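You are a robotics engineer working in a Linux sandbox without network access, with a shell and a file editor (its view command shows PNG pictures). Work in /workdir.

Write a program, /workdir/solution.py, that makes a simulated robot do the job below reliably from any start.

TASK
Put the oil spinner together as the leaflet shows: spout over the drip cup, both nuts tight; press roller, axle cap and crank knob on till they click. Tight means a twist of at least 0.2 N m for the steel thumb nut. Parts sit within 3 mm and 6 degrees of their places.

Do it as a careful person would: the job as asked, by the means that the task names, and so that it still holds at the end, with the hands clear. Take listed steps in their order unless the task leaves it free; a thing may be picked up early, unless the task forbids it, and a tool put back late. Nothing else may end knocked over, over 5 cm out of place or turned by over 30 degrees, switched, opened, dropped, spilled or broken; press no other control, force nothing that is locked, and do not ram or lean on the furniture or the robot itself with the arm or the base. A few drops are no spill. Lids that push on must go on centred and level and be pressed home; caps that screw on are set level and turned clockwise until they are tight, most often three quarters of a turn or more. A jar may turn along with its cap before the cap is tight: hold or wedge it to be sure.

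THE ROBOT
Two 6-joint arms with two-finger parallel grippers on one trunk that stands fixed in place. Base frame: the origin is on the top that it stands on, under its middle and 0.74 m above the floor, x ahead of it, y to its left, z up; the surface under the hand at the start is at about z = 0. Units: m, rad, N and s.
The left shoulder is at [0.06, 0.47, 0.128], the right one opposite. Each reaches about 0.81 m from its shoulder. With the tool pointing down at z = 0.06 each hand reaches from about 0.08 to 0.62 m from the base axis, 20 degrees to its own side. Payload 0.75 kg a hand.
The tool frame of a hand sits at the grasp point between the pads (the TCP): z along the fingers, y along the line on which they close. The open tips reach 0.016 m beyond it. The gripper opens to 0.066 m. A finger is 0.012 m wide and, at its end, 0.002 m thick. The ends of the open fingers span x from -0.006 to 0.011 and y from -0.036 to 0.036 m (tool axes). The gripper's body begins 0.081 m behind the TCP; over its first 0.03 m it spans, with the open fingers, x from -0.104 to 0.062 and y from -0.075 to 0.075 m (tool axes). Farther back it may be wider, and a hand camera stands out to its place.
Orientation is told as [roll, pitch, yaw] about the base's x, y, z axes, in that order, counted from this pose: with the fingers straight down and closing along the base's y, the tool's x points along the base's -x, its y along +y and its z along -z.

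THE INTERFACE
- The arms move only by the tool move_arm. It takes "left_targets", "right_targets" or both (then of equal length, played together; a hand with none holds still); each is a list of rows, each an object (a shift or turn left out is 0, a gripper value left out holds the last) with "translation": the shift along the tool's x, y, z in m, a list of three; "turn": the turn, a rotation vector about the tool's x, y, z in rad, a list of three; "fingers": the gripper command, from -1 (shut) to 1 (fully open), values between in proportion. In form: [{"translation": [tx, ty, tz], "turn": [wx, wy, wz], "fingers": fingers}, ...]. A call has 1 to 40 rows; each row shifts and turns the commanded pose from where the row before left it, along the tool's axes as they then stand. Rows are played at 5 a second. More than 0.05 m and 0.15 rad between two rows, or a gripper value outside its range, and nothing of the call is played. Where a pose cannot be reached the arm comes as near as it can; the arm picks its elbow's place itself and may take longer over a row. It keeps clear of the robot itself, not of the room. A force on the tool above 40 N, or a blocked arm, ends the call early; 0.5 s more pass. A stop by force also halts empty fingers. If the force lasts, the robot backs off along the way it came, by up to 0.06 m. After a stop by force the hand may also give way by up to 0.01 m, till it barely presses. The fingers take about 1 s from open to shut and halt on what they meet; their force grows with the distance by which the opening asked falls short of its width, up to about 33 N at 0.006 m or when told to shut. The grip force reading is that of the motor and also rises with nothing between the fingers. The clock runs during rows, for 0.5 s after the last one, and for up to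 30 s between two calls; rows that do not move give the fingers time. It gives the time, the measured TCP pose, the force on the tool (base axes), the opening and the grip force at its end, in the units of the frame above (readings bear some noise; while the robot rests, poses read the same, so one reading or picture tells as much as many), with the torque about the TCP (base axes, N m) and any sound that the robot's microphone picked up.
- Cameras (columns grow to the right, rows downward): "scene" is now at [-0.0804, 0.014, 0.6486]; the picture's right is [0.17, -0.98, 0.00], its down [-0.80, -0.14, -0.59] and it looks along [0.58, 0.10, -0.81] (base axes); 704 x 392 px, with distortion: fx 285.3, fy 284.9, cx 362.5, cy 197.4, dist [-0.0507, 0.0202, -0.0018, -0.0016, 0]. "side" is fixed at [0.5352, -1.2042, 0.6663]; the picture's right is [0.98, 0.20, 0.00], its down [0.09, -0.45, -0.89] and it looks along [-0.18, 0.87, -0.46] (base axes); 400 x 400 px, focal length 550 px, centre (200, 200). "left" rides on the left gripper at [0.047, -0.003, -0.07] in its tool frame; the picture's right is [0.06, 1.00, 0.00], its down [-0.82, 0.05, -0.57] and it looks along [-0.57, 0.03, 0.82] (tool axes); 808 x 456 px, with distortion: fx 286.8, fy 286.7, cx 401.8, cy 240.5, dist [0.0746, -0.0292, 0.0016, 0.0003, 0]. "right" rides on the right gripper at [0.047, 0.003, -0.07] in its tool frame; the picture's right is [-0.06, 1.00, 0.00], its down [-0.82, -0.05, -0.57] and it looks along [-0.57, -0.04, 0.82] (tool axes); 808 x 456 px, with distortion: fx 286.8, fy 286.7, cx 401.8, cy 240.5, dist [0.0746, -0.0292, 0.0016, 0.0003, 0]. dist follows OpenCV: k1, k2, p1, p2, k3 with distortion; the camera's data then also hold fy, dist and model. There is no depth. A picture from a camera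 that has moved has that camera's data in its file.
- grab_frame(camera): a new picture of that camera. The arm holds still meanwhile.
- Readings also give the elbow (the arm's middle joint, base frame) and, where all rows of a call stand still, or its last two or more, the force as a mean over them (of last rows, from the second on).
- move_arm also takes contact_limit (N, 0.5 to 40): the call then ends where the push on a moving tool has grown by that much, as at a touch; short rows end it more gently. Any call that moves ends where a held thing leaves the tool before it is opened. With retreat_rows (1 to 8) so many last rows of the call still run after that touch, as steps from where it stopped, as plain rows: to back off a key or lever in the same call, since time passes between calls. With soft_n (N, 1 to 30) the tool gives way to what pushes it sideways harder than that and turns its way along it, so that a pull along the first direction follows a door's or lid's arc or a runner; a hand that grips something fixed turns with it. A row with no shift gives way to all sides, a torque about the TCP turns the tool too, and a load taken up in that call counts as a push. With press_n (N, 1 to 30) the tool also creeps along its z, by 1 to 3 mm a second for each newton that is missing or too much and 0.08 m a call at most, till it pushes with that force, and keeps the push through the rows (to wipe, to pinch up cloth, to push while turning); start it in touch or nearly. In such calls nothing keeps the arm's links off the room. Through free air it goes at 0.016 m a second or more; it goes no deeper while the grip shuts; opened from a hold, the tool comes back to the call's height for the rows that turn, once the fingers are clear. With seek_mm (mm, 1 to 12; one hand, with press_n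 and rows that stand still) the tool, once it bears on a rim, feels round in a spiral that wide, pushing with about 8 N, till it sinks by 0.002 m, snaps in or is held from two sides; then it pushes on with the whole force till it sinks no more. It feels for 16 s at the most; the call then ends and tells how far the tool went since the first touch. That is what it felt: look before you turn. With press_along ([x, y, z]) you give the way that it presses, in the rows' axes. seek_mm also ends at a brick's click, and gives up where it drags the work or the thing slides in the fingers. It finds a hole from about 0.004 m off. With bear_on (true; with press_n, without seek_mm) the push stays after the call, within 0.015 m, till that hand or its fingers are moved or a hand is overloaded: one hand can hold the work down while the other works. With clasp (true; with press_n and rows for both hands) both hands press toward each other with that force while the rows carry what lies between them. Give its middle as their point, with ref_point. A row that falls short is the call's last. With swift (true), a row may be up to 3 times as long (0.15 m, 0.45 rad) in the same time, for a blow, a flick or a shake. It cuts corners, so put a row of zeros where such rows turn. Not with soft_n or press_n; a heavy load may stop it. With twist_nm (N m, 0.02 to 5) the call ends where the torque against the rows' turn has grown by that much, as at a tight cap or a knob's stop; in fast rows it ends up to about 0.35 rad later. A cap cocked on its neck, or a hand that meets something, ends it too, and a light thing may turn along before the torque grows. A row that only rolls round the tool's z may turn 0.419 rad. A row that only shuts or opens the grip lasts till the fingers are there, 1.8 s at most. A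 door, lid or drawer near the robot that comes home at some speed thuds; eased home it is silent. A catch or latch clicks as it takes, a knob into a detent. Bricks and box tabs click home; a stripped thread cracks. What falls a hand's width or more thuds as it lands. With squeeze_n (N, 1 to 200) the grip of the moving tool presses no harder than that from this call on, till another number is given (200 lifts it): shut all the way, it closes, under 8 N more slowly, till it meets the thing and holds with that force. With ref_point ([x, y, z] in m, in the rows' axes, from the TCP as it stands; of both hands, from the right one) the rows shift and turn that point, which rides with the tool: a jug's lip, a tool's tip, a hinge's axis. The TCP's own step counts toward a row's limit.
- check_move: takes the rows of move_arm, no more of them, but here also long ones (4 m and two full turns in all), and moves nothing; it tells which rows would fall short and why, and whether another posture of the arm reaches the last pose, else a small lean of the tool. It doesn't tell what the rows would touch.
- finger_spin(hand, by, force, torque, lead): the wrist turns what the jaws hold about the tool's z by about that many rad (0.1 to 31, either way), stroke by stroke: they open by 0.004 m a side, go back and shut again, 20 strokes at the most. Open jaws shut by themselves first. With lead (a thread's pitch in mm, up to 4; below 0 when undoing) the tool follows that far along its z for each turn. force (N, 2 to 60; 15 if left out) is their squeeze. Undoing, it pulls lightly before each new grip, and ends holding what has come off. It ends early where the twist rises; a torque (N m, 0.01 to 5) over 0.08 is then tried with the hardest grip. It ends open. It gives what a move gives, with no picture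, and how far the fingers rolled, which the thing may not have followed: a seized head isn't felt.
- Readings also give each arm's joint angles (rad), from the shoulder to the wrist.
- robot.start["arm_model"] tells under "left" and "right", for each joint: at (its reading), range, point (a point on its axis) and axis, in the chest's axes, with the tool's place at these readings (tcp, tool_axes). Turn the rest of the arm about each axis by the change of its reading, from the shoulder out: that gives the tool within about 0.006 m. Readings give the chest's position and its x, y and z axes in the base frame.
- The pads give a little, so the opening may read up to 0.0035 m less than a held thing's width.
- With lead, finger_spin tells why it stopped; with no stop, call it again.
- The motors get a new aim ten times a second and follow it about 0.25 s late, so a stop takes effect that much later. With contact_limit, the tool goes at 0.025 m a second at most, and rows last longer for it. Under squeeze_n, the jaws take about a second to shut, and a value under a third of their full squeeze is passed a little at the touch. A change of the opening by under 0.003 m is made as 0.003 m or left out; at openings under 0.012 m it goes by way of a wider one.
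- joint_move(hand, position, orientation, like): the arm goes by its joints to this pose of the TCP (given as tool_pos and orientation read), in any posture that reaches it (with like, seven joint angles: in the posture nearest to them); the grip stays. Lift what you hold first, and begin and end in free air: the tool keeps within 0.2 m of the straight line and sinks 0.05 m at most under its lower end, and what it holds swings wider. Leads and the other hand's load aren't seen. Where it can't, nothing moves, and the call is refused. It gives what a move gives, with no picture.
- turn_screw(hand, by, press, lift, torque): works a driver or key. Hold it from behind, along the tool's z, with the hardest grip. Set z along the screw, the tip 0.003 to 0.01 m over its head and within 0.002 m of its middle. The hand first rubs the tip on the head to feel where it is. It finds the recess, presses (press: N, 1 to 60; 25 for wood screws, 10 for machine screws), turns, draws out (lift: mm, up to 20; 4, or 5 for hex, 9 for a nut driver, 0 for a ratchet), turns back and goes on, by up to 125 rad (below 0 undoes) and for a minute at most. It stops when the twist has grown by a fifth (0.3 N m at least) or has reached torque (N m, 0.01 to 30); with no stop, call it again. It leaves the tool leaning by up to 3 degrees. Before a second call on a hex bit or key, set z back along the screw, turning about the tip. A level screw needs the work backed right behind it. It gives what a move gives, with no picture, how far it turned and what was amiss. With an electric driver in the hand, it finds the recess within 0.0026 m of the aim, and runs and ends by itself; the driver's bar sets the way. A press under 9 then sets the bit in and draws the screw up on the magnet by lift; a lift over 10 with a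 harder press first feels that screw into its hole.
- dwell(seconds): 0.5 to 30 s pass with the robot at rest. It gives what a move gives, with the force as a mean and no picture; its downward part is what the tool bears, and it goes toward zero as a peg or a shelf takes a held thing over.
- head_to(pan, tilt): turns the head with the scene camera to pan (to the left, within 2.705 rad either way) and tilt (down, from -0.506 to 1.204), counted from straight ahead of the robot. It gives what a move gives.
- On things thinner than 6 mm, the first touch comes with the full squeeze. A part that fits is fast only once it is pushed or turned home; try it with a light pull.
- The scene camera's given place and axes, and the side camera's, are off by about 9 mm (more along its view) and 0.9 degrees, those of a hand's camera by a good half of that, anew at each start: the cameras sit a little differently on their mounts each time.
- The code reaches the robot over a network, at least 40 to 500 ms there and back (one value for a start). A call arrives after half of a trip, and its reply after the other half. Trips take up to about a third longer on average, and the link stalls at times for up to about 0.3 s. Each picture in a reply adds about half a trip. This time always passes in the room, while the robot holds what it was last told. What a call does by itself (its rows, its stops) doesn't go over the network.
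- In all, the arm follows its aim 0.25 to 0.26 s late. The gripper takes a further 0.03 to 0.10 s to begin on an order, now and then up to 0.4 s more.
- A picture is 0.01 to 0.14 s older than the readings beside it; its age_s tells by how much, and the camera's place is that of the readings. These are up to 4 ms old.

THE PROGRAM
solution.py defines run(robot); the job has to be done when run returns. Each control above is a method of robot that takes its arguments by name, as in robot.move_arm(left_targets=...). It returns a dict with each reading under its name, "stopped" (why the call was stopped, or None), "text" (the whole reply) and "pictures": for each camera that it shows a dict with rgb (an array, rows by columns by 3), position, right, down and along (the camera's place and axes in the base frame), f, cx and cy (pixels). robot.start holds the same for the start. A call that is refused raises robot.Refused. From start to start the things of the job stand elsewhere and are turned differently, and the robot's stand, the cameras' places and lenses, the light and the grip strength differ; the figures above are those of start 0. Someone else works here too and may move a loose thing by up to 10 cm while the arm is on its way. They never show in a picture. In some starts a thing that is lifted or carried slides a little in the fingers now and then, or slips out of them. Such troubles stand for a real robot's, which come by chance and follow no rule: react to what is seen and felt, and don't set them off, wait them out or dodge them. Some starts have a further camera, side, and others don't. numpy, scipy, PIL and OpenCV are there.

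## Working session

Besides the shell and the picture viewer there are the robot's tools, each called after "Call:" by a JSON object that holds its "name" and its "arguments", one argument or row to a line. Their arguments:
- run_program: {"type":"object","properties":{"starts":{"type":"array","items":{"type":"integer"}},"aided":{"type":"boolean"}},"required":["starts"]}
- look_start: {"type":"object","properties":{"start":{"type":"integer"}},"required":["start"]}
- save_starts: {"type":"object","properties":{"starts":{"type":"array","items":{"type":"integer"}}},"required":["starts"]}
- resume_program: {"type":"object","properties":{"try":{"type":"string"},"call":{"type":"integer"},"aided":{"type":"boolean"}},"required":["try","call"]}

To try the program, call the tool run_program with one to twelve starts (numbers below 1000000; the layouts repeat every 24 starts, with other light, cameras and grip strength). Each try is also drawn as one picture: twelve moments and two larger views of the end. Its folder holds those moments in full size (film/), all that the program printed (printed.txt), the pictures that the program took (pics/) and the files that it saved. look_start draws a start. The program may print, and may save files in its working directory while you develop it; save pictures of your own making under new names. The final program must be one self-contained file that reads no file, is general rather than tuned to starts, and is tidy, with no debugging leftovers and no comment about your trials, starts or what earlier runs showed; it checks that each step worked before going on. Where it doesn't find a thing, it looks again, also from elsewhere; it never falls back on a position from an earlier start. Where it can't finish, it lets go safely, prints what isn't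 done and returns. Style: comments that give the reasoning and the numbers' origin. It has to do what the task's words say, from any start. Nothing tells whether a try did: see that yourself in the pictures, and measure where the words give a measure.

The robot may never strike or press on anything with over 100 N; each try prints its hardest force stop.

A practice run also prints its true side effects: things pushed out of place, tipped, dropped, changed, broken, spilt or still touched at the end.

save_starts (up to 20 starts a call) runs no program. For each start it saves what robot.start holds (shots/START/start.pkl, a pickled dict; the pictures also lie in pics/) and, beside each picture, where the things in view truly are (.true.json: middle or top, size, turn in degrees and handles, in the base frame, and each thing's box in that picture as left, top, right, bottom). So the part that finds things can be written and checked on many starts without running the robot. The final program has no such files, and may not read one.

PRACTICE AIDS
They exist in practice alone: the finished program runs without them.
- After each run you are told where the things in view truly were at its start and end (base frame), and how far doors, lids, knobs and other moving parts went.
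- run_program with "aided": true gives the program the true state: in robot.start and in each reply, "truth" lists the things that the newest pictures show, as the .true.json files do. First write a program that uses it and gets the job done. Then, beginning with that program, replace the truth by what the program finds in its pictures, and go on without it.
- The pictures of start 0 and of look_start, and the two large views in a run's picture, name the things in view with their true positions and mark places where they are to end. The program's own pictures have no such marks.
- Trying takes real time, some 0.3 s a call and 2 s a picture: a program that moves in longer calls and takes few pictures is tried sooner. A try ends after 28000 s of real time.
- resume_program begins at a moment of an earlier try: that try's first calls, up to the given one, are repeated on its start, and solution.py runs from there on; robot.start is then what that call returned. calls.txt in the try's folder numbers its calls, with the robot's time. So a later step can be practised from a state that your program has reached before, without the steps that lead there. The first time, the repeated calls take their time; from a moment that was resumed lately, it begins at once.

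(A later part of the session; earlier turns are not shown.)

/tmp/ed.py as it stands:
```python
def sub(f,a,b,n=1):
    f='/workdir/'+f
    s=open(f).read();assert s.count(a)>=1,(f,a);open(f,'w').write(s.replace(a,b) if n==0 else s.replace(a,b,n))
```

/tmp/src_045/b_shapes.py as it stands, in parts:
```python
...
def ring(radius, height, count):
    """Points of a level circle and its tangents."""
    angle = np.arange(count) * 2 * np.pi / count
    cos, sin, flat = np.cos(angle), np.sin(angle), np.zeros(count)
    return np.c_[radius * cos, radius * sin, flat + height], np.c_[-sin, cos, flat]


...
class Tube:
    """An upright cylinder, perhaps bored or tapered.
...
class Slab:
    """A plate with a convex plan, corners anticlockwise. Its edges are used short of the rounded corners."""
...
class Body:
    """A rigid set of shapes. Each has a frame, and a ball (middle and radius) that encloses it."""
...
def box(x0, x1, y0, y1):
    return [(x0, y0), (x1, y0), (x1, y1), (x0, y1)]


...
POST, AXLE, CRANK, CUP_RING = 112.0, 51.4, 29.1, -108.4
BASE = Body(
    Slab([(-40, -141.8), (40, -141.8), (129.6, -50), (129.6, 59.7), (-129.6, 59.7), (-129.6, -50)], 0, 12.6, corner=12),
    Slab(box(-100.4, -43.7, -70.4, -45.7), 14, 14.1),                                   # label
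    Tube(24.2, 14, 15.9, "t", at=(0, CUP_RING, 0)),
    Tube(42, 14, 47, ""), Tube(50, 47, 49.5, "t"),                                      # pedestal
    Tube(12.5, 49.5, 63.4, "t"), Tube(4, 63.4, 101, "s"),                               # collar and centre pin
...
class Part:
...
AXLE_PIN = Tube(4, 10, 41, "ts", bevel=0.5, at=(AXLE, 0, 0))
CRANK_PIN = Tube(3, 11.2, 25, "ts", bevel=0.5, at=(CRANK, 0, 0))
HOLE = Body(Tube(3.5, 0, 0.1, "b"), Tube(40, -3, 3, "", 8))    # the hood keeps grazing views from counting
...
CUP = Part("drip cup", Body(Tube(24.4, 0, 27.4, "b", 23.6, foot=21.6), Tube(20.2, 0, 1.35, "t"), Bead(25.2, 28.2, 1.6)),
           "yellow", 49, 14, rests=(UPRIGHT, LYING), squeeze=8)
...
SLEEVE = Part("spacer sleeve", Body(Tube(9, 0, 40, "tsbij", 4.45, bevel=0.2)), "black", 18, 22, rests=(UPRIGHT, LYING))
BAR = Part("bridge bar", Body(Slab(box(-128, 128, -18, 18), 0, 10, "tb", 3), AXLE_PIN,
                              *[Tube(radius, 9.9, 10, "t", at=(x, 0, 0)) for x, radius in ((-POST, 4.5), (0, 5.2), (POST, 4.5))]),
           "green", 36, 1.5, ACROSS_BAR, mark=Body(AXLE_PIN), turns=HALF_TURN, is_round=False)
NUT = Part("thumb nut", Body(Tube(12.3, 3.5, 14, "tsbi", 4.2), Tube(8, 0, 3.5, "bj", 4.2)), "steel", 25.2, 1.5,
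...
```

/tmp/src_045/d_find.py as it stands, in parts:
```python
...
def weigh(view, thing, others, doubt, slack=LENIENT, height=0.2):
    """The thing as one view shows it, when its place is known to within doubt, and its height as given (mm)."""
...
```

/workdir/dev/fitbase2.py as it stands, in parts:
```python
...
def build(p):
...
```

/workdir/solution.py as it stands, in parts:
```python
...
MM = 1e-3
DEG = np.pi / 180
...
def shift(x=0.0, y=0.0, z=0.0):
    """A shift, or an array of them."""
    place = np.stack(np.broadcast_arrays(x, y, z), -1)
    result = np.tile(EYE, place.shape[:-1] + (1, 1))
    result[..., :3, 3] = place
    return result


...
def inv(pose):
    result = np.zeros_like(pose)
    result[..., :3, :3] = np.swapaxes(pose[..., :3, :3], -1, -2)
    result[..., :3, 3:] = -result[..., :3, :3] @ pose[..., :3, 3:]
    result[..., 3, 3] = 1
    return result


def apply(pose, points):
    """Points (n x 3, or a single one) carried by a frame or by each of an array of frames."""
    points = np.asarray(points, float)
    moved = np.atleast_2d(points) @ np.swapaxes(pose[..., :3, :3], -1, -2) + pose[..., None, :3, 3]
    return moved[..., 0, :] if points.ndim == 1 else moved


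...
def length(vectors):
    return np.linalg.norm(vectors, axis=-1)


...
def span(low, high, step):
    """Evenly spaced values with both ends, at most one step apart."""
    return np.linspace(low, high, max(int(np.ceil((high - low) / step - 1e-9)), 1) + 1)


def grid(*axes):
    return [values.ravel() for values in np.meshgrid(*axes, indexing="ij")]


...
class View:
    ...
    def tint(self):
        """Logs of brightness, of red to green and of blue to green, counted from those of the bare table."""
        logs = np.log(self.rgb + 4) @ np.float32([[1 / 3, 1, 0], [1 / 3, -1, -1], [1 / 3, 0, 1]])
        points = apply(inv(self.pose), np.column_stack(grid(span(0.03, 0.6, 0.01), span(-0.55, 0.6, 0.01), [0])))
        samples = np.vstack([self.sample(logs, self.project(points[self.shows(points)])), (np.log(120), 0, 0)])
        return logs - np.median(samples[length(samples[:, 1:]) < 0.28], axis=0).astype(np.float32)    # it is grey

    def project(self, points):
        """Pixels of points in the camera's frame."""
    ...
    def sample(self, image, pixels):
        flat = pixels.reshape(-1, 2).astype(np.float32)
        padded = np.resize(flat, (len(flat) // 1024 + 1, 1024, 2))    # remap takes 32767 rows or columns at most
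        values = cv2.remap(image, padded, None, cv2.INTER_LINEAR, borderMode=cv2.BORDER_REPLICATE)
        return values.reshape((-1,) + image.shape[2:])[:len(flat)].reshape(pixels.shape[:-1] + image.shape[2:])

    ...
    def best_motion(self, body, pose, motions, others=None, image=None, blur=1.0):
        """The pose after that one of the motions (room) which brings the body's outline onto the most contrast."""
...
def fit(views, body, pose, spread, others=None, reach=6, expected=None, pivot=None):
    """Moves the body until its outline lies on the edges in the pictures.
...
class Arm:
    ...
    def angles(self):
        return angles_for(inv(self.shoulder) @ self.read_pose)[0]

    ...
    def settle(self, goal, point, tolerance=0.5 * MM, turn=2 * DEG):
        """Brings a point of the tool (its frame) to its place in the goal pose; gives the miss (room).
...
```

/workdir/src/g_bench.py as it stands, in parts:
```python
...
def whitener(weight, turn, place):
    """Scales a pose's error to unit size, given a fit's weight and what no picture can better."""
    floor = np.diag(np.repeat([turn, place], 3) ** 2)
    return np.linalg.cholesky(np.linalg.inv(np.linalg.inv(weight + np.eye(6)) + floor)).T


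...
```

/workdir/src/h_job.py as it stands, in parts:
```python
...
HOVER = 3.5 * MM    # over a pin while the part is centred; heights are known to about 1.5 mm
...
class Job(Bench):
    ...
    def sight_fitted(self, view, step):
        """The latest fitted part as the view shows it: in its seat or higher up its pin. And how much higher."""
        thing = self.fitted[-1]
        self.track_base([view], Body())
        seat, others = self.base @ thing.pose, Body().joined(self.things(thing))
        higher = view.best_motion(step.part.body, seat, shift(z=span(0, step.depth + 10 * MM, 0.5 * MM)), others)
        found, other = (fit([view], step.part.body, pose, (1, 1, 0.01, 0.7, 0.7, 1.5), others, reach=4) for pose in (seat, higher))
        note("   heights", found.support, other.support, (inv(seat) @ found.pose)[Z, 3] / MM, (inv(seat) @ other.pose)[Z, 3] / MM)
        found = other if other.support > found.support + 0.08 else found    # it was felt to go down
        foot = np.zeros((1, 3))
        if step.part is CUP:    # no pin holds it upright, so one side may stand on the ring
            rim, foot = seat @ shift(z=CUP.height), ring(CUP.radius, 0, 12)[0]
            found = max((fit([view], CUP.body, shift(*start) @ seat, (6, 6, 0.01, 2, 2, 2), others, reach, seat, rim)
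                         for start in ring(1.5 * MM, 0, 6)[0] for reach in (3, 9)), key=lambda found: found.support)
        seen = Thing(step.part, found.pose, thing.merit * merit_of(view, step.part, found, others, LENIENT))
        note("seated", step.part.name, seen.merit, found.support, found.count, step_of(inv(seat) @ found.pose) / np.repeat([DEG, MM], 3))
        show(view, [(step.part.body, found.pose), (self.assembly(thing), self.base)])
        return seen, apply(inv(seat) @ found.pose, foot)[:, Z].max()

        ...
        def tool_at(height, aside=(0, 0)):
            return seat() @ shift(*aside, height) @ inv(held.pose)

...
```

```bash
cd /workdir; cat > build.py <<'E'
import ast,glob,sys
# build.py [devfile ...]: concatenates src/[a-y]_*.py (+ dev files) into solution.py; without dev files the logging is left out
text=''.join(open(f).read() for f in sorted(glob.glob('/workdir/src/[a-y]_*.py')))
if len(sys.argv)==1:
    def logs(n): return isinstance(n,ast.Expr) and isinstance(n.value,ast.Call) and getattr(n.value.func,'id','') in ('note','show','dump')
    drop=set()
    for n in ast.walk(ast.parse(text)):
        if logs(n) or (isinstance(n,ast.If) and not n.orelse and all(map(logs,n.body))): drop|=set(range(n.lineno,n.end_lineno+1))
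    text=''.join(l for k,l in enumerate(text.splitlines(True),1) if k not in drop)
text+=''.join(open(f).read() for f in sys.argv[1:])
open('/workdir/solution.py','w').write(text.rstrip('\n')+'\n')
E
cat > dev/lint.py <<'E'
import ast,builtins,collections
src=open('/workdir/solution.py').read();T=ast.parse(src)
loads=collections.Counter(n.id for n in ast.walk(T) if isinstance(n,ast.Name) and isinstance(n.ctx,ast.Load))
attrs=collections.Counter(n.attr for n in ast.walk(T) if isinstance(n,ast.Attribute) and isinstance(n.ctx,ast.Load))
defined=set(dir(builtins))
for n in ast.walk(T):
    if isinstance(n,(ast.FunctionDef,ast.ClassDef)):
        defined.add(n.name)
        if not loads[n.name] and not attrs[n.name] and not n.name.startswith('__') and n.name!='run': print('unused def',n.name)
    elif isinstance(n,ast.Name) and isinstance(n.ctx,ast.Store): defined.add(n.id)
    elif isinstance(n,ast.arg): defined.add(n.arg)
    elif isinstance(n,ast.alias):
        defined.add(n.asname or n.name)
        if not loads[n.asname or n.name]: print('unused import',n.name)
    elif isinstance(n,ast.ExceptHandler) and n.name: defined.add(n.name)
    elif isinstance(n,ast.Attribute) and isinstance(n.ctx,ast.Store) and not attrs[n.attr]: print('attribute never read',n.attr,n.lineno)
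    elif isinstance(n,ast.AnnAssign) and not attrs[n.target.id]: print('field never read',n.target.id)
print('undefined',set(loads)-defined)
for n in T.body:
    if isinstance(n,ast.Assign):
        for m in ast.walk(n):
            if isinstance(m,ast.Name) and isinstance(m.ctx,ast.Store) and not loads[m.id]: print('unused const',m.id)
for f in ast.walk(T):
    if isinstance(f,ast.FunctionDef):
        used={n.id for n in ast.walk(f) if isinstance(n,ast.Name) and isinstance(n.ctx,ast.Load)}
        for n in ast.walk(f):
            name=n.id if isinstance(n,ast.Name) and isinstance(n.ctx,ast.Store) else n.arg if isinstance(n,ast.arg) else None
            if name and name not in used and name not in('_','self','cls'): print('unused',name,'in',f.name,n.lineno)
L=src.split('\n');print(len(L),'lines; longest',max(map(len,L)),'; over 120:',sum(len(l)>120 for l in L),'; over 130:',sum(len(l)>130 for l in L))
E
python build.py; python dev/lint.py; cat src/c_vision.py; sed -n 1,150p src/b_shapes.py
```

```text
undefined set()
unused eye in outline 215
unused eye in outline 240
unused eye in hides 243
2516 lines; longest 141 ; over 120: 28 ; over 130: 5
# ---------------------------------------------------------------- pictures

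# The outline of a finger as the hand's camera sees it (tool frame, mm, y outwards from the pad), fitted to
# pictures at several openings: its far edge, its tip and its near edge.
FINGER_EDGES = np.array([[(-3.6, 0.5, 9.3), (-21.2, 5.4, -38.8)],
                         [(9.3, 0.0, 14.8), (3.3, 0.0, 14.75)],
                         [(15.3, 17.7, -21.3), (7.6, 0.5, 17.4)]])

# Brightness and two colour differences.
OPPONENTS = np.float32([[1 / 3, 1, 0.5], [1 / 3, -1, 0.5], [1 / 3, 0, -1]])


def finger_edges(opening, side):
    return (FINGER_EDGES + [0, opening / MM / 2, 0]) * [1, side, 1]


class View:
    """One picture. pose is the camera's frame in the room; a hand's camera also has a mount and fingers in view."""

    def __init__(self, picture, opening=None):
        self.rgb = cv2.GaussianBlur(picture["rgb"].astype(np.float32), (0, 0), 0.7)
        self.tones = np.sqrt(self.rgb + 10) @ OPPONENTS    # the root evens out the grain of dark and light places
        self.size = np.array(self.rgb.shape[1::-1])
        self.focal = np.array([picture["f"], picture.get("fy", picture["f"])])
        self.centre = np.array([picture["cx"], picture["cy"]])
        self.distortion = picture.get("dist", np.zeros(5))
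        axes = Rotation.from_matrix(np.column_stack([picture["right"], picture["down"], picture["along"]]))
        self.read = self.pose = frame(axes.as_matrix(), picture["position"])
        self.opening, self.mount = opening, None

    @cached_property
    def tint(self):
        """Logs of brightness, of red to green and of blue to green, counted from those of the bare table."""
        logs = np.log(self.rgb + 4) @ np.float32([[1 / 3, 1, 0], [1 / 3, -1, -1], [1 / 3, 0, 1]])
        points = apply(inv(self.pose), np.column_stack(grid(span(0.03, 0.6, 0.01), span(-0.55, 0.6, 0.01), [0])))
        samples = np.vstack([self.sample(logs, self.project(points[self.shows(points)])), (np.log(120), 0, 0)])
        return logs - np.median(samples[length(samples[:, 1:]) < 0.28], axis=0).astype(np.float32)    # it is grey

    def project(self, points):
        """Pixels of points in the camera's frame."""
        depth = np.maximum(points[..., Z], MM)
        x, y = np.clip(points[..., X] / depth, -2.2, 2.2), np.clip(points[..., Y] / depth, -1.4, 1.4)
        k1, k2, p1, p2, k3 = self.distortion
        r2 = np.minimum(x * x + y * y, 3.2)    # beyond the picture's corners the polynomial would fold back
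        gain = 1 + r2 * (k1 + r2 * (k2 + r2 * k3))
        return self.centre + self.focal * np.stack([x * gain + 2 * p1 * x * y + p2 * (r2 + 2 * x * x),
                                                    y * gain + p1 * (r2 + 2 * y * y) + 2 * p2 * x * y], -1)

    def shows(self, points):
        """Which points (camera's frame) lie within the picture and not behind the fingers."""
        pixels = self.project(points)
        seen = (points[..., Z] > 0.02) & (pixels > 5).all(-1) & (pixels < self.size - 6).all(-1)
        if self.mount is not None:
            rays = unit(points @ self.mount[:3, :3].T)
            for side in (-1, 1):
                edges = finger_edges(self.opening, side) * MM - self.mount[:3, 3]
                normals = unit(np.cross(edges[:, 0], edges[:, 1]))
                normals *= np.sign(normals @ edges[[2, 0, 0], [0, 1, 1]].T).diagonal()[:, None]
                seen &= (rays @ normals.T < -0.012).any(-1)    # 0.012 rad is some three pixels
            # The fingers' roots come into view from the sides as they shut.
            wide = (self.opening / 2 + 7 * MM) / (19 * MM)
            seen &= (rays[..., X] > -0.42 * rays[..., Z]) | (abs(rays[..., Y]) < wide * rays[..., Z])
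        return seen

    def sample(self, image, pixels):
        flat = pixels.reshape(-1, 2).astype(np.float32)
        padded = np.resize(flat, (len(flat) // 1024 + 1, 1024, 2))    # remap takes 32767 rows or columns at most
        values = cv2.remap(image, padded, None, cv2.INTER_LINEAR, borderMode=cv2.BORDER_REPLICATE)
        return values.reshape((-1,) + image.shape[2:])[:len(flat)].reshape(pixels.shape[:-1] + image.shape[2:])

    def density(self, pose):
        """Points per metre of outline that make one every 2.5 pixels."""
        return 0.4 * self.focal[0] / max(length(self.pose[:3, 3] - pose[:3, 3]), 0.08)

    def outline(self, body, pose, others=None):
        """The body's edges that show: points (room), their pixels and the edges' normals in the picture."""
        eye = self.pose[:3, 3]
        points, tangents = body.outline(apply(inv(pose), eye), self.density(pose))
        points, tangents = apply(pose, points), tangents @ pose[:3, :3].T
        seen = self.shows(apply(inv(self.pose), points))
        if others is not None:
            seen[seen] = ~others.hides(eye, points[seen])
        return points[seen], *self.trace(points[seen], tangents[seen])

    def trace(self, points, tangents):
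        """The pixels of points on edges (room), and the edges' normals in the picture."""
        pixels, ahead = self.project(apply(inv(self.pose), np.array([points, points + 1e-4 * tangents])))
        return pixels, unit(ahead - pixels)[:, ::-1] * (1, -1)

    def edges_near(self, pixels, normals, reach):
        """How far along each normal the likeliest edge lies (pixels), and how strong it is (0 to 1)."""
        steps = np.arange(-reach - 1, reach + 1.01, 0.5)
        across = pixels[:, None] + steps[:, None] * normals[:, None]
        along = np.c_[-normals[:, Y], normals[:, X]][:, None]
        profile = sum(self.sample(self.tones, across + k * along) for k in (-1, 0, 1)) / 3
        slope = length(profile[:, 4:] - profile[:, :-4])
        before, here, after, steps = slope[:, :-2], slope[:, 1:-1], slope[:, 2:], steps[3:-3]
        peak = (here > before) & (here >= after) & (here > 0.25)    # the grain stays under 0.25
        merit = peak * np.sqrt(np.minimum(here, 2.5)) * np.exp(-0.5 * (steps / (0.6 * reach)) ** 2)
        best = np.arange(len(pixels)), merit.argmax(1)
        summit = 0.25 * (before - after)[best] / np.minimum((before + after - 2 * here)[best], -1e-6)
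        return np.where(peak[best], steps[best[1]] + summit, 0), peak[best] * np.minimum(here[best] / 1.5, 1)

    def has_edge(self, pixels, normals):
        gaps, strengths = self.edges_near(pixels, normals, 2)
        return (abs(gaps) < 0.9) & (strengths > 0)

    def contrast(self, image, pixels, offsets):
        """How much the image differs between the two sides of each pixel; 1.5 is a clear edge."""
        change = self.sample(image, pixels + offsets) - self.sample(image, pixels - offsets)
        return np.minimum(length(change.reshape(pixels.shape[:-1] + (image[0, 0].size,))), 1.5)

    def best_motion(self, body, pose, motions, others=None, image=None, blur=1.0):
        """The pose after that one of the motions (room) which brings the body's outline onto the most contrast."""
        points, _, normals = self.outline(body, pose, others)
        if len(points) < 6:
            return pose
        keep = slice(None, None, len(points) // 200 + 1)
        points, offset = points[keep], 1.5 * blur * normals[keep]
        image = cv2.GaussianBlur(self.tones if image is None else image, (0, 0), blur)
        merit = [self.contrast(image, self.project(apply(inv(self.pose) @ some, points)), offset).mean(1)
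                 for some in np.array_split(motions, len(motions) // 1000 + 1)]
        return motions[np.concatenate(merit).argmax()] @ pose


@dataclass
class Fit:
    pose: np.ndarray
    support: float        # the share of the outline that lies on an edge of the picture
    count: int            # the points of the outline that show
    weight: np.ndarray    # 6 x 6, how firmly the picture holds the pose (inverse covariance)


def fit(views, body, pose, spread, others=None, reach=6, expected=None, pivot=None):
    """Moves the body until its outline lies on the edges in the pictures.

    spread (three turns in degrees, three shifts in mm, in the pivot's frame) tells how far it may be from the
    expected pose; reach is how many pixels its outline may be off at first.
    """
    expected = pose if expected is None else expected
    pivot = shift(*expected[:3, 3]) if pivot is None else pivot
    prior = np.diag(1 / (np.array(spread) * np.repeat([DEG, MM], 3)) ** 2)
    for reach in [r for r in (12, 9, 6, 4) if r <= reach] + [3, 2, 2]:
        rates, gaps, strengths = [], [], []
        for view in views:
            points, pixels, normals = view.outline(body, pose, others)
            gap, strength = view.edges_near(pixels, normals, reach)
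            seen = inv(view.pose)
            pull = np.column_stack([((view.project(apply(seen, points + 1e-5 * axis)) - pixels) * normals).sum(1)
                                    for axis in pivot[:3, :3].T]) / 1e-5
            rates.append(np.c_[np.cross(apply(inv(pivot), points), pull), pull])
            gaps.append(gap)
            strengths.append(strength)
        rate, gap, strength = np.vstack(rates), np.concatenate(gaps), np.concatenate(strengths)
        if len(gap) < 6:
            return Fit(expected, 0.0, 0, np.zeros((6, 6)))
        strayed, step = step_of(inv(pivot) @ pose @ inv(expected) @ pivot), np.zeros(6)
        for _ in range(5):
            # Points on another edge count for little; neighbours err alike, so each is trusted to a pixel only.
            trust = strength / (1 + ((gap - rate @ step) / (0.17 * reach)) ** 2)
            weight = rate.T @ (trust[:, None] * rate)
            step = np.linalg.solve(weight + prior, rate.T @ (trust * gap) - prior @ strayed)
        pose = pivot @ nudge(step) @ inv(pivot) @ pose
    return Fit(pose, np.mean((abs(gap - rate @ step) < 0.7) & (strength > 0)), len(gap), weight)


# ---------------------------------------------------------------- shapes

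def ring(radius, height, count):
    """Points of a level circle and its tangents."""
    angle = np.arange(count) * 2 * np.pi / count
    cos, sin, flat = np.cos(angle), np.sin(angle), np.zeros(count)
    return np.c_[radius * cos, radius * sin, flat + height], np.c_[-sin, cos, flat]


def line(start, end, density):
    """Points of a straight edge and its tangents."""
    count = int(np.clip(length(end - start) * density, 3, 60))
    return np.linspace(start, end, count), np.tile(unit(end - start), (count, 1))


class Tube:
    """An upright cylinder, perhaps bored or tapered.

    edges names those that show well in pictures: t and b for the outer rims at top and bottom, i and j for
    the bore's, s for the two sides. A rim that is not sharp shows further in, by the bevel. A dome is the radius
    of a top rim that is well rounded; where it does not bound the outline, it shows as a change of shading.
    """

    def __init__(self, radius, bottom, top, edges="tsb", bore=0.0, foot=None, bevel=0.0, dome=0.0, at=(0, 0, 0), turn=EYE):
        self.radius, self.bottom, self.top = radius * MM, bottom * MM, top * MM
        self.bore, self.bevel, self.dome, self.foot = bore * MM, bevel * MM, dome * MM, (foot or radius) * MM
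        self.edges, self.pose = edges, shift(*np.array(at) * MM) @ turn
        self.ball = np.array([0, 0, (top + bottom) / 2, np.hypot(radius, (top - bottom) / 2)]) * MM

    def outline(self, eye, density):
        cut = self.dome or self.bevel
        rims = {"t": (self.radius - cut, self.top - cut), "i": (self.bore, self.top),
                "b": (self.foot - self.bevel, self.bottom + self.bevel), "j": (self.bore, self.bottom)}
        found = [ring(radius, height, int(np.clip(2 * np.pi * radius * density, 12, 120)))
                 for key, (radius, height) in rims.items() if key in self.edges]
        if self.dome:
            points, tangents = found[0]
            out = unit(np.cross(tangents, points - eye))    # to where the line of sight grazes the rounding
            out *= np.sign((out * points)[:, :2].sum(1, keepdims=True))
            shading = unit(unit(points * (1, 1, 0)) + (0, 0, 1.5))
            found[0] = points + self.dome * np.where(out[:, Z:] > 0, out, shading), tangents
        level = self.foot + (self.radius - self.foot) * (eye[Z] - self.bottom) / (self.top - self.bottom)
        if "s" in self.edges and abs(level) < length(eye[:2]):
            for side in (-1, 1):
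                angle = np.arctan2(eye[Y], eye[X]) + side * np.arccos(level / length(eye[:2]))
                out = np.array([np.cos(angle), np.sin(angle), 0])
                low, high = self.foot * out + [0, 0, self.bottom], self.radius * out + [0, 0, self.top - self.dome]
                found.append(line(0.92 * low + 0.08 * high, 0.08 * low + 0.92 * high, density))
        return found

    def hides(self, eye, points):
        slack = 0.25 * MM + 1.2 * self.bevel + 0.25 * self.dome    # keeps a shape from hiding its own edges
        ray = points - eye
        rise = np.where(abs(ray[:, Z]) < 1e-9, 1e-9, ray[:, Z])
        ends = np.sort([(self.bottom + slack - eye[Z]) / rise, (self.top - slack - eye[Z]) / rise], axis=0)
        first, last = np.maximum(ends[0], 0), np.minimum(ends[1], 1)
        nearest = np.clip(-(ray[:, :2] @ eye[:2]) / (length(ray[:, :2]) ** 2 + 1e-12), first, last)
        taper = (self.radius - self.foot) / (self.top - self.bottom)
        radii = [length(eye[:2] + t[:, None] * ray[:, :2]) + taper * (self.top - eye[Z] - t * rise) for t in (first, last, nearest)]
        in_bore = np.maximum(*radii[:2]) < self.bore + slack if self.bore else False
        return (first < last) & (np.min(radii, 0) < self.radius - slack) & np.logical_not(in_bore)

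    def surface(self, step):
        rings = [(np.interp(z, (self.bottom, self.top), (self.foot, self.radius)), z)
                 for z in span(self.bottom, self.top, step)]
        rings += [(radius, self.top) for radius in span(self.bore, self.radius, step)[:-1]]
        return np.vstack([ring(radius, z, max(int(2 * np.pi * radius / step), 6))[0] for radius, z in rings])


class Bead(Tube):
    """A rolled rim. Its outer outline shows all round, the inner one only before the inside of its vessel."""

    def __init__(self, radius, top, thickness):
        super().__init__(radius, top - thickness, top, bore=radius - thickness, bevel=thickness / 4)

    def outline(self, eye, density):
        half = (self.top - self.bottom) / 2
        points, tangents = ring(self.radius - half, self.top - half, int(np.clip(2 * np.pi * self.radius * density, 12, 120)))
        out = half * unit(np.cross(points - eye, tangents)) * np.sign(eye[Z] - self.top)
        near = ((eye - points) * points)[:, :2].sum(1) > 0
        return [(points + out, tangents), ((points - out)[near], tangents[near])]


class Slab:
    """A plate with a convex plan, corners anticlockwise. Its edges are used short of the rounded corners."""

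    def __init__(self, corners, bottom, top, edges="t", corner=2.0, pose=EYE):
        self.corners, self.bottom, self.top = np.array(corners) * MM, bottom * MM, top * MM
        self.edges, self.corner, self.pose = edges, corner * MM, pose
        self.ahead = unit(np.roll(self.corners, -1, 0) - self.corners)
        out = np.c_[self.ahead[:, Y], -self.ahead[:, X], np.zeros(len(corners))]
        self.normals = np.vstack([out, (0, 0, 1), (0, 0, -1)])
        self.offsets = np.r_[(out[:, :2] * self.corners).sum(1), self.top, -self.bottom]
        middle = self.corners.mean(0)
        self.ball = np.r_[middle, self.top, length(self.corners - middle).max() + self.top - self.bottom]

    def outline(self, eye, density):
        starts = self.corners + self.corner * self.ahead
        ends = np.roll(self.corners, -1, 0) - self.corner * self.ahead
        return [line(np.r_[start, z], np.r_[end, z], density) for start, end in zip(starts, ends)
                for key, z in (("t", self.top), ("b", self.bottom)) if key in self.edges]

    def hides(self, eye, points):
        rate = (points - eye) @ self.normals.T + 1e-12
        crossing = (self.offsets - 0.3 * MM - self.normals @ eye) / rate
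        return np.where(rate < 0, crossing, 0).max(1).clip(0) < np.where(rate > 0, crossing, 1).min(1).clip(None, 1)

    def surface(self, step):
        plan = np.column_stack(grid(*map(span, self.corners.min(0), self.corners.max(0), (step, step))))
        plan = plan[(plan @ self.normals[:-2, :2].T <= self.offsets[:-2] + 1e-6).all(1)]
        return np.vstack([np.c_[plan, np.full(len(plan), z)] for z in (self.bottom, self.top)])


class Wire:
    """A straight edge that hides nothing."""

    pose, ball = EYE, np.zeros(4)

    def __init__(self, start, end):
        self.start, self.end = np.array(start) * MM, np.array(end) * MM

    def outline(self, eye, density):
        return [line(self.start, self.end, density)]

    def hides(self, eye, points):
        return np.zeros(len(points), bool)


class Body:
    """A rigid set of shapes. Each has a frame, and a ball (middle and radius) that encloses it."""

    def __init__(self, *shapes):
        self.shapes = [(shape, shape.pose) for shape in shapes]

    def joined(self, others):
        """This body with others, each given with its frame."""
        result = Body()
        result.shapes = self.shapes + [(shape, pose @ own) for body, pose in others for shape, own in body.shapes]
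        return result

    def outline(self, eye, density):
        """The points of the edges that the eye sees, and their tangents."""
        found = [(apply(pose, points), tangents @ pose[:3, :3].T)
                 for (shape, pose), own_eye in zip(self.shapes, apply(self.backs, eye))
                 for points, tangents in shape.outline(own_eye, density)]
        points, tangents = (np.vstack(column) for column in zip(*found))
        seen = ~self.hides(eye, points)
        return points[seen], tangents[seen]

    def hides(self, eye, points):
```

```bash
cd /workdir; awk 'length>124{print FILENAME":"FNR": "length": "$0}' src/[a-y]_*.py | grep -v "note(" | cut -c1-260
```

```text
src/b_shapes.py:59: 132:         radii = [length(eye[:2] + t[:, None] * ray[:, :2]) + taper * (self.top - eye[Z] - t * rise) for t in (first, last, nearest)]
src/b_shapes.py:78: 126:         points, tangents = ring(self.radius - half, self.top - half, int(np.clip(2 * np.pi * self.radius * density, 12, 120)))
src/b_shapes.py:275: 130:                               *[Tube(radius, 9.9, 10, "t", at=(x, 0, 0)) for x, radius in ((-POST, 4.5), (0, 5.2), (POST, 4.5))]),
src/b_shapes.py:280: 129: WHEEL = Part("hand wheel", Body(Tube(37.2, 0, 11.2, "t"), Tube(40, 2.6, 9.4, "tb"), Tube(9.9, 11.2, 22, "tis", 4.43), CRANK_PIN),
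src/d_find.py:332: 135:     light = [view.sample(view.tint[..., 0], view.project(apply(inv(view.pose) @ shift(x, y), points))) for points in (border, outside)]
src/f_plan.py:255: 141:             common += 6 * ((length(tools[:, :3, 3] - other[:3, 3]) < 0.03) & (np.einsum("nij,ij->n", tools[:, :3, :3], other[:3, :3]) > 2.8))
src/g_bench.py:121: 130:         return fit([view], BASE, view.best_motion(BASE, self.base, motions, image=green, blur=2), (5, 5, 5, 30, 30, 30), reach=12)
src/g_bench.py:145: 132:                         sights[arm].append((view.angles, inv(view.pose) @ found.pose, whitener(found.weight, 0.07 * DEG, 0.4 * MM)))
src/g_bench.py:310: 126:             misled = sum(other.part is thing.part and length(other.middle - thing.middle) < 9 * MM for other in self.vanished)
src/g_bench.py:330: 126:                 choices.append((seen / (1 + 0.04 * length(angles[k] - arm.angles) + 0.1 * abs(angles[k, 3])), arm, angles[k]))
src/g_bench.py:352: 125:             seen = weigh(view, thing, others, 8, height=1.5 if thing.part.radius > 50 * MM else 0.2)    # size tells distance
src/h_job.py:66: 126:         roll, lean, swivel, z = grid(span(-4, 4, 1) * DEG, span(-6, 6, 3) * DEG, span(-7, 7, 1) * DEG, span(-2, 10, 1.5) * MM)
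src/h_job.py:142: 126:         stayed, went = (view.has_edge(pixels + (gaps + way)[:, None] * normals, normals)[telling].sum() for way in (0, moved))
src/h_job.py:168: 131:         found, other = (fit([view], step.part.body, pose, (1, 1, 0.01, 0.7, 0.7, 1.5), others, reach=4) for pose in (seat, higher))
src/h_job.py:349: 130:             miss = arm.settle(tool_at(step.depth + HOVER, aside), held.pose[:3, 3], 0.7 * MM, (2 if part.is_round else 0.3) * DEG)
```

```bash
cd /workdir; cat > /tmp/e7.py <<'E'
import sys;sys.path.insert(0,'/tmp')
from ed import sub
b,d,f,g,h=['src/'+n for n in('b_shapes.py','d_find.py','f_plan.py','g_bench.py','h_job.py')]
sub(b,'''* (self.top - eye[Z] - t * rise) for t in (first, last, nearest)]''','''* (self.top - eye[Z] - t * rise)
                 for t in (first, last, nearest)]''')
sub(b,'''def ring(radius, height, count):''','''def ring(radius, height, count):''')
sub(b,'''        points, tangents = ring(self.radius - half, self.top - half, int(np.clip(2 * np.pi * self.radius * density, 12, 120)))
''','''        points, tangents = rim(self.radius - half, self.top - half, density)
''')
sub(b,'''        found = [ring(radius, height, int(np.clip(2 * np.pi * radius * density, 12, 120)))
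                 for key, (radius, height) in rims.items() if key in self.edges]
''','''        found = [rim(radius, height, density) for key, (radius, height) in rims.items() if key in self.edges]
''')
sub(b,'''def line(start, end, density):''','''def rim(radius, height, density):
    """Points of a round edge and its tangents."""
    return ring(radius, height, int(np.clip(2 * np.pi * radius * density, 12, 120)))


def line(start, end, density):''')
sub(b,'''BAR = Part("bridge bar", Body(Slab(box(-128, 128, -18, 18), 0, 10, "tb", 3), AXLE_PIN,
                              *[Tube(radius, 9.9, 10, "t", at=(x, 0, 0)) for x, radius in ((-POST, 4.5), (0, 5.2), (POST, 4.5))]),
''','''BAR = Part("bridge bar", Body(Slab(box(-128, 128, -18, 18), 0, 10, "tb", 3), AXLE_PIN, *BAR_HOLES),
''')
sub(b,'''CRANK_PIN = Tube(3''','''BAR_HOLES = [Tube(radius, 9.9, 10, "t", at=(x, 0, 0)) for x, radius in ((-POST, 4.5), (0, 5.2), (POST, 4.5))]
CRANK_PIN = Tube(3''')
sub(b,'''Tube(9.9, 11.2, 22, "tis", 4.43), CRANK_PIN),
''','''Tube(9.9, 11.2, 22, "tis", 4.43),
                                CRANK_PIN),
''')
sub(d,'''    light = [view.sample(view.tint[..., 0], view.project(apply(inv(view.pose) @ shift(x, y), points))) for points in (border, outside)]
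''','''    light = [view.sample(view.tint[..., 0], view.project(apply(inv(view.pose) @ shift(x, y), points)))
             for points in (border, outside)]
''')
sub(f,'''            common += 6 * ((length(tools[:, :3, 3] - other[:3, 3]) < 0.03) & (np.einsum("nij,ij->n", tools[:, :3, :3], other[:3, :3]) > 2.8))
''','''            alike = np.einsum("nij,ij->n", tools[:, :3, :3], other[:3, :3]) > 1 + 2 * np.cos(26 * DEG)
            common += 6 * (alike & (length(tools[:, :3, 3] - other[:3, 3]) < 30 * MM))
''')
sub(g,'''        return fit([view], BASE, view.best_motion(BASE, self.base, motions, image=green, blur=2), (5, 5, 5, 30, 30, 30), reach=12)
''','''        pose = view.best_motion(BASE, self.base, motions, image=green, blur=2)
        return fit([view], BASE, pose, (5, 5, 5, 30, 30, 30), reach=12)
''')
sub(g,'''                        sights[arm].append((view.angles, inv(view.pose) @ found.pose, whitener(found.weight, 0.07 * DEG, 0.4 * MM)))
''','''                        scale = whitener(found.weight, 0.07 * DEG, 0.4 * MM)
                        sights[arm].append((view.angles, inv(view.pose) @ found.pose, scale))
''')
sub(g,'''            misled = sum(other.part is thing.part and length(other.middle - thing.middle) < 9 * MM for other in self.vanished)
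''','''            misled = sum(length(other.middle - thing.middle) < 9 * MM for other in self.vanished if other.part is thing.part)
''')
sub(g,'''                choices.append((seen / (1 + 0.04 * length(angles[k] - arm.angles) + 0.1 * abs(angles[k, 3])), arm, angles[k]))
''','''                effort = 1 + 0.04 * length(angles[k] - arm.angles) + 0.1 * abs(angles[k, 3])
                choices.append((seen / effort, arm, angles[k]))
''')
sub(g,'''            seen = weigh(view, thing, others, 8, height=1.5 if thing.part.radius > 50 * MM else 0.2)    # size tells distance
''','''            large = thing.part.radius > 50 * MM    # its size tells the distance better than the table's height does
            seen = weigh(view, thing, others, 8, height=1.5 if large else 0.2)
''')
sub(h,'''        roll, lean, swivel, z = grid(span(-4, 4, 1) * DEG, span(-6, 6, 3) * DEG, span(-7, 7, 1) * DEG, span(-2, 10, 1.5) * MM)
''','''        roll, lean, swivel, z = grid(span(-4, 4, 1) * DEG, span(-6, 6, 3) * DEG, span(-7, 7, 1) * DEG,
                                     span(-2, 10, 1.5) * MM)
''')
sub(h,'''normals)[telling].sum() for way in (0, moved))''','''normals)[telling].sum()
                        for way in (0, moved))''')
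sub(h,'''others, reach=4) for pose in (seat, higher))''','''others, reach=4)
                        for pose in (seat, higher))''')
sub(h,'''            miss = arm.settle(tool_at(step.depth + HOVER, aside), held.pose[:3, 3], 0.7 * MM, (2 if part.is_round else 0.3) * DEG)
''','''            miss = arm.settle(tool_at(step.depth + HOVER, aside), held.pose[:3, 3], 0.7 * MM,
                              (2 if part.is_round else 0.3) * DEG)
''')
sub(h,'''            rim, foot = seat @ shift(z=CUP.height), ring(CUP.radius, 0, 12)[0]
            found = max((fit([view], CUP.body, shift(*start) @ seat, (6, 6, 0.01, 2, 2, 2), others, reach, seat, rim)''','''            top, foot = seat @ shift(z=CUP.height), ring(CUP.radius, 0, 12)[0]
            found = max((fit([view], CUP.body, shift(*start) @ seat, (6, 6, 0.01, 2, 2, 2), others, reach, seat, top)''')
E
python /tmp/e7.py; grep -n "\brim\b" src/*.py | grep -v '#\|"""'; python build.py; python dev/lint.py; grep -n "note\|show(\|dump\|traceback" solution.py; sed -n '/def way/,/return None/p' solution.py
```

```text
src/b_shapes.py:10:def rim(radius, height, density):
src/b_shapes.py:25:    the bore's, s for the two sides. A rim that is not sharp shows further in, by the bevel. A dome is the radius
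src/b_shapes.py:26:    of a top rim that is well rounded; where it does not bound the outline, it shows as a change of shading.
src/b_shapes.py:39:        found = [rim(radius, height, density) for key, (radius, height) in rims.items() if key in self.edges]
src/b_shapes.py:83:        points, tangents = rim(self.radius - half, self.top - half, density)
undefined set()
unused eye in outline 220
unused eye in outline 245
unused eye in hides 248
2532 lines; longest 125 ; over 120: 14 ; over 130: 0
    def way(self, arm, goal, opening, load=None):
        """Stations (joint angles) of a short, free way to the goal, or None."""
        ends = np.array([arm.angles, goal])
        end_places = arm.pose_at(ends)[:, :3, 3]

        def leeway(angles):
            gaps, heights = self.gap(arm, angles, opening, load)
            return np.minimum(gaps, heights / 3)    # well above the table, where a small part may lie unseen

        def detours(end):
            pose = arm.pose_at(end)
            inward = unit((arm.root[:3, 3] - pose[:3, 3]) * [1, 1, 0])
            rise, pull = grid([0, 0.03, 0.06, 0.1, 0.15, 0.2], [0, 0.04, 0.09, 0.16])
            angles, spare = arm.solve(shift(pull * inward[X], pull * inward[Y], rise) @ pose)
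            return [end] + list(angles[1:][spare[1:] > 0])

        def travel(start, end):
            return length((end - start) * [0.4, 0.4, 0.3, 0.15, 0.15, 0.08])

        def free(start, end):
            key = start.tobytes() + end.tobytes()
            if key not in known:
                angles = np.linspace(start, end, int(travel(start, end) / 0.012) + 2)
                # The arm trails its path by up to 10 mm; near the ends it goes slowly and may pass closer.
                from_ends = length(arm.pose_at(angles)[:, None, :3, 3] - end_places)
                known[key] = (leeway(angles) >= np.minimum((at_ends - 2 * MM + 0.1 * from_ends).min(1), 18 * MM)).all()
            return known[key]

        def shortened(stations):
            if len(stations) == 1:
                return stations
            farthest = max((k for k in range(2, len(stations)) if free(stations[0], stations[k])), default=1)
            return stations[:1] + shortened(stations[farthest:])

        known, at_ends = {}, leeway(ends)
        ways = [(ends[0], up, down, ends[1]) for up in detours(ends[0]) for down in detours(ends[1])]
        for stations in sorted(ways, key=lambda way: sum(map(travel, way, way[1:]))):
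            if free(*stations[:2]) and free(*stations[2:]) and free(*stations[1:3]):
                return [stations[0]] + [b for a, b in zip(stations, stations[1:]) if travel(a, b) > 0]
        # Out of a tight corner, branches are grown from both ends by random steps, rather up than down.
        trees = [[ends[0]]], [[ends[1]]]
        for side in (0, 1) * 500:
            branch = trees[side][RANDOM.integers(len(trees[side]))]
            pose, step = arm.pose_at(branch[-1]), RANDOM.normal([0, 0, 0, 0, 0, 0.04], np.repeat([8 * DEG, 0.06], 3))
            station, spare = arm.solve(about(pose[:3, 3], nudge(step)) @ pose)
            if spare > 0 and free(branch[-1], station):
                trees[side].append(branch + [station])
                other = min(trees[1 - side], key=lambda other: travel(other[-1], station))
                out, back = (other, trees[side][-1]) if side else (trees[side][-1], other)
                if free(out[-1], back[-1]):
                    return shortened(out + back[::-1])
        return None
```

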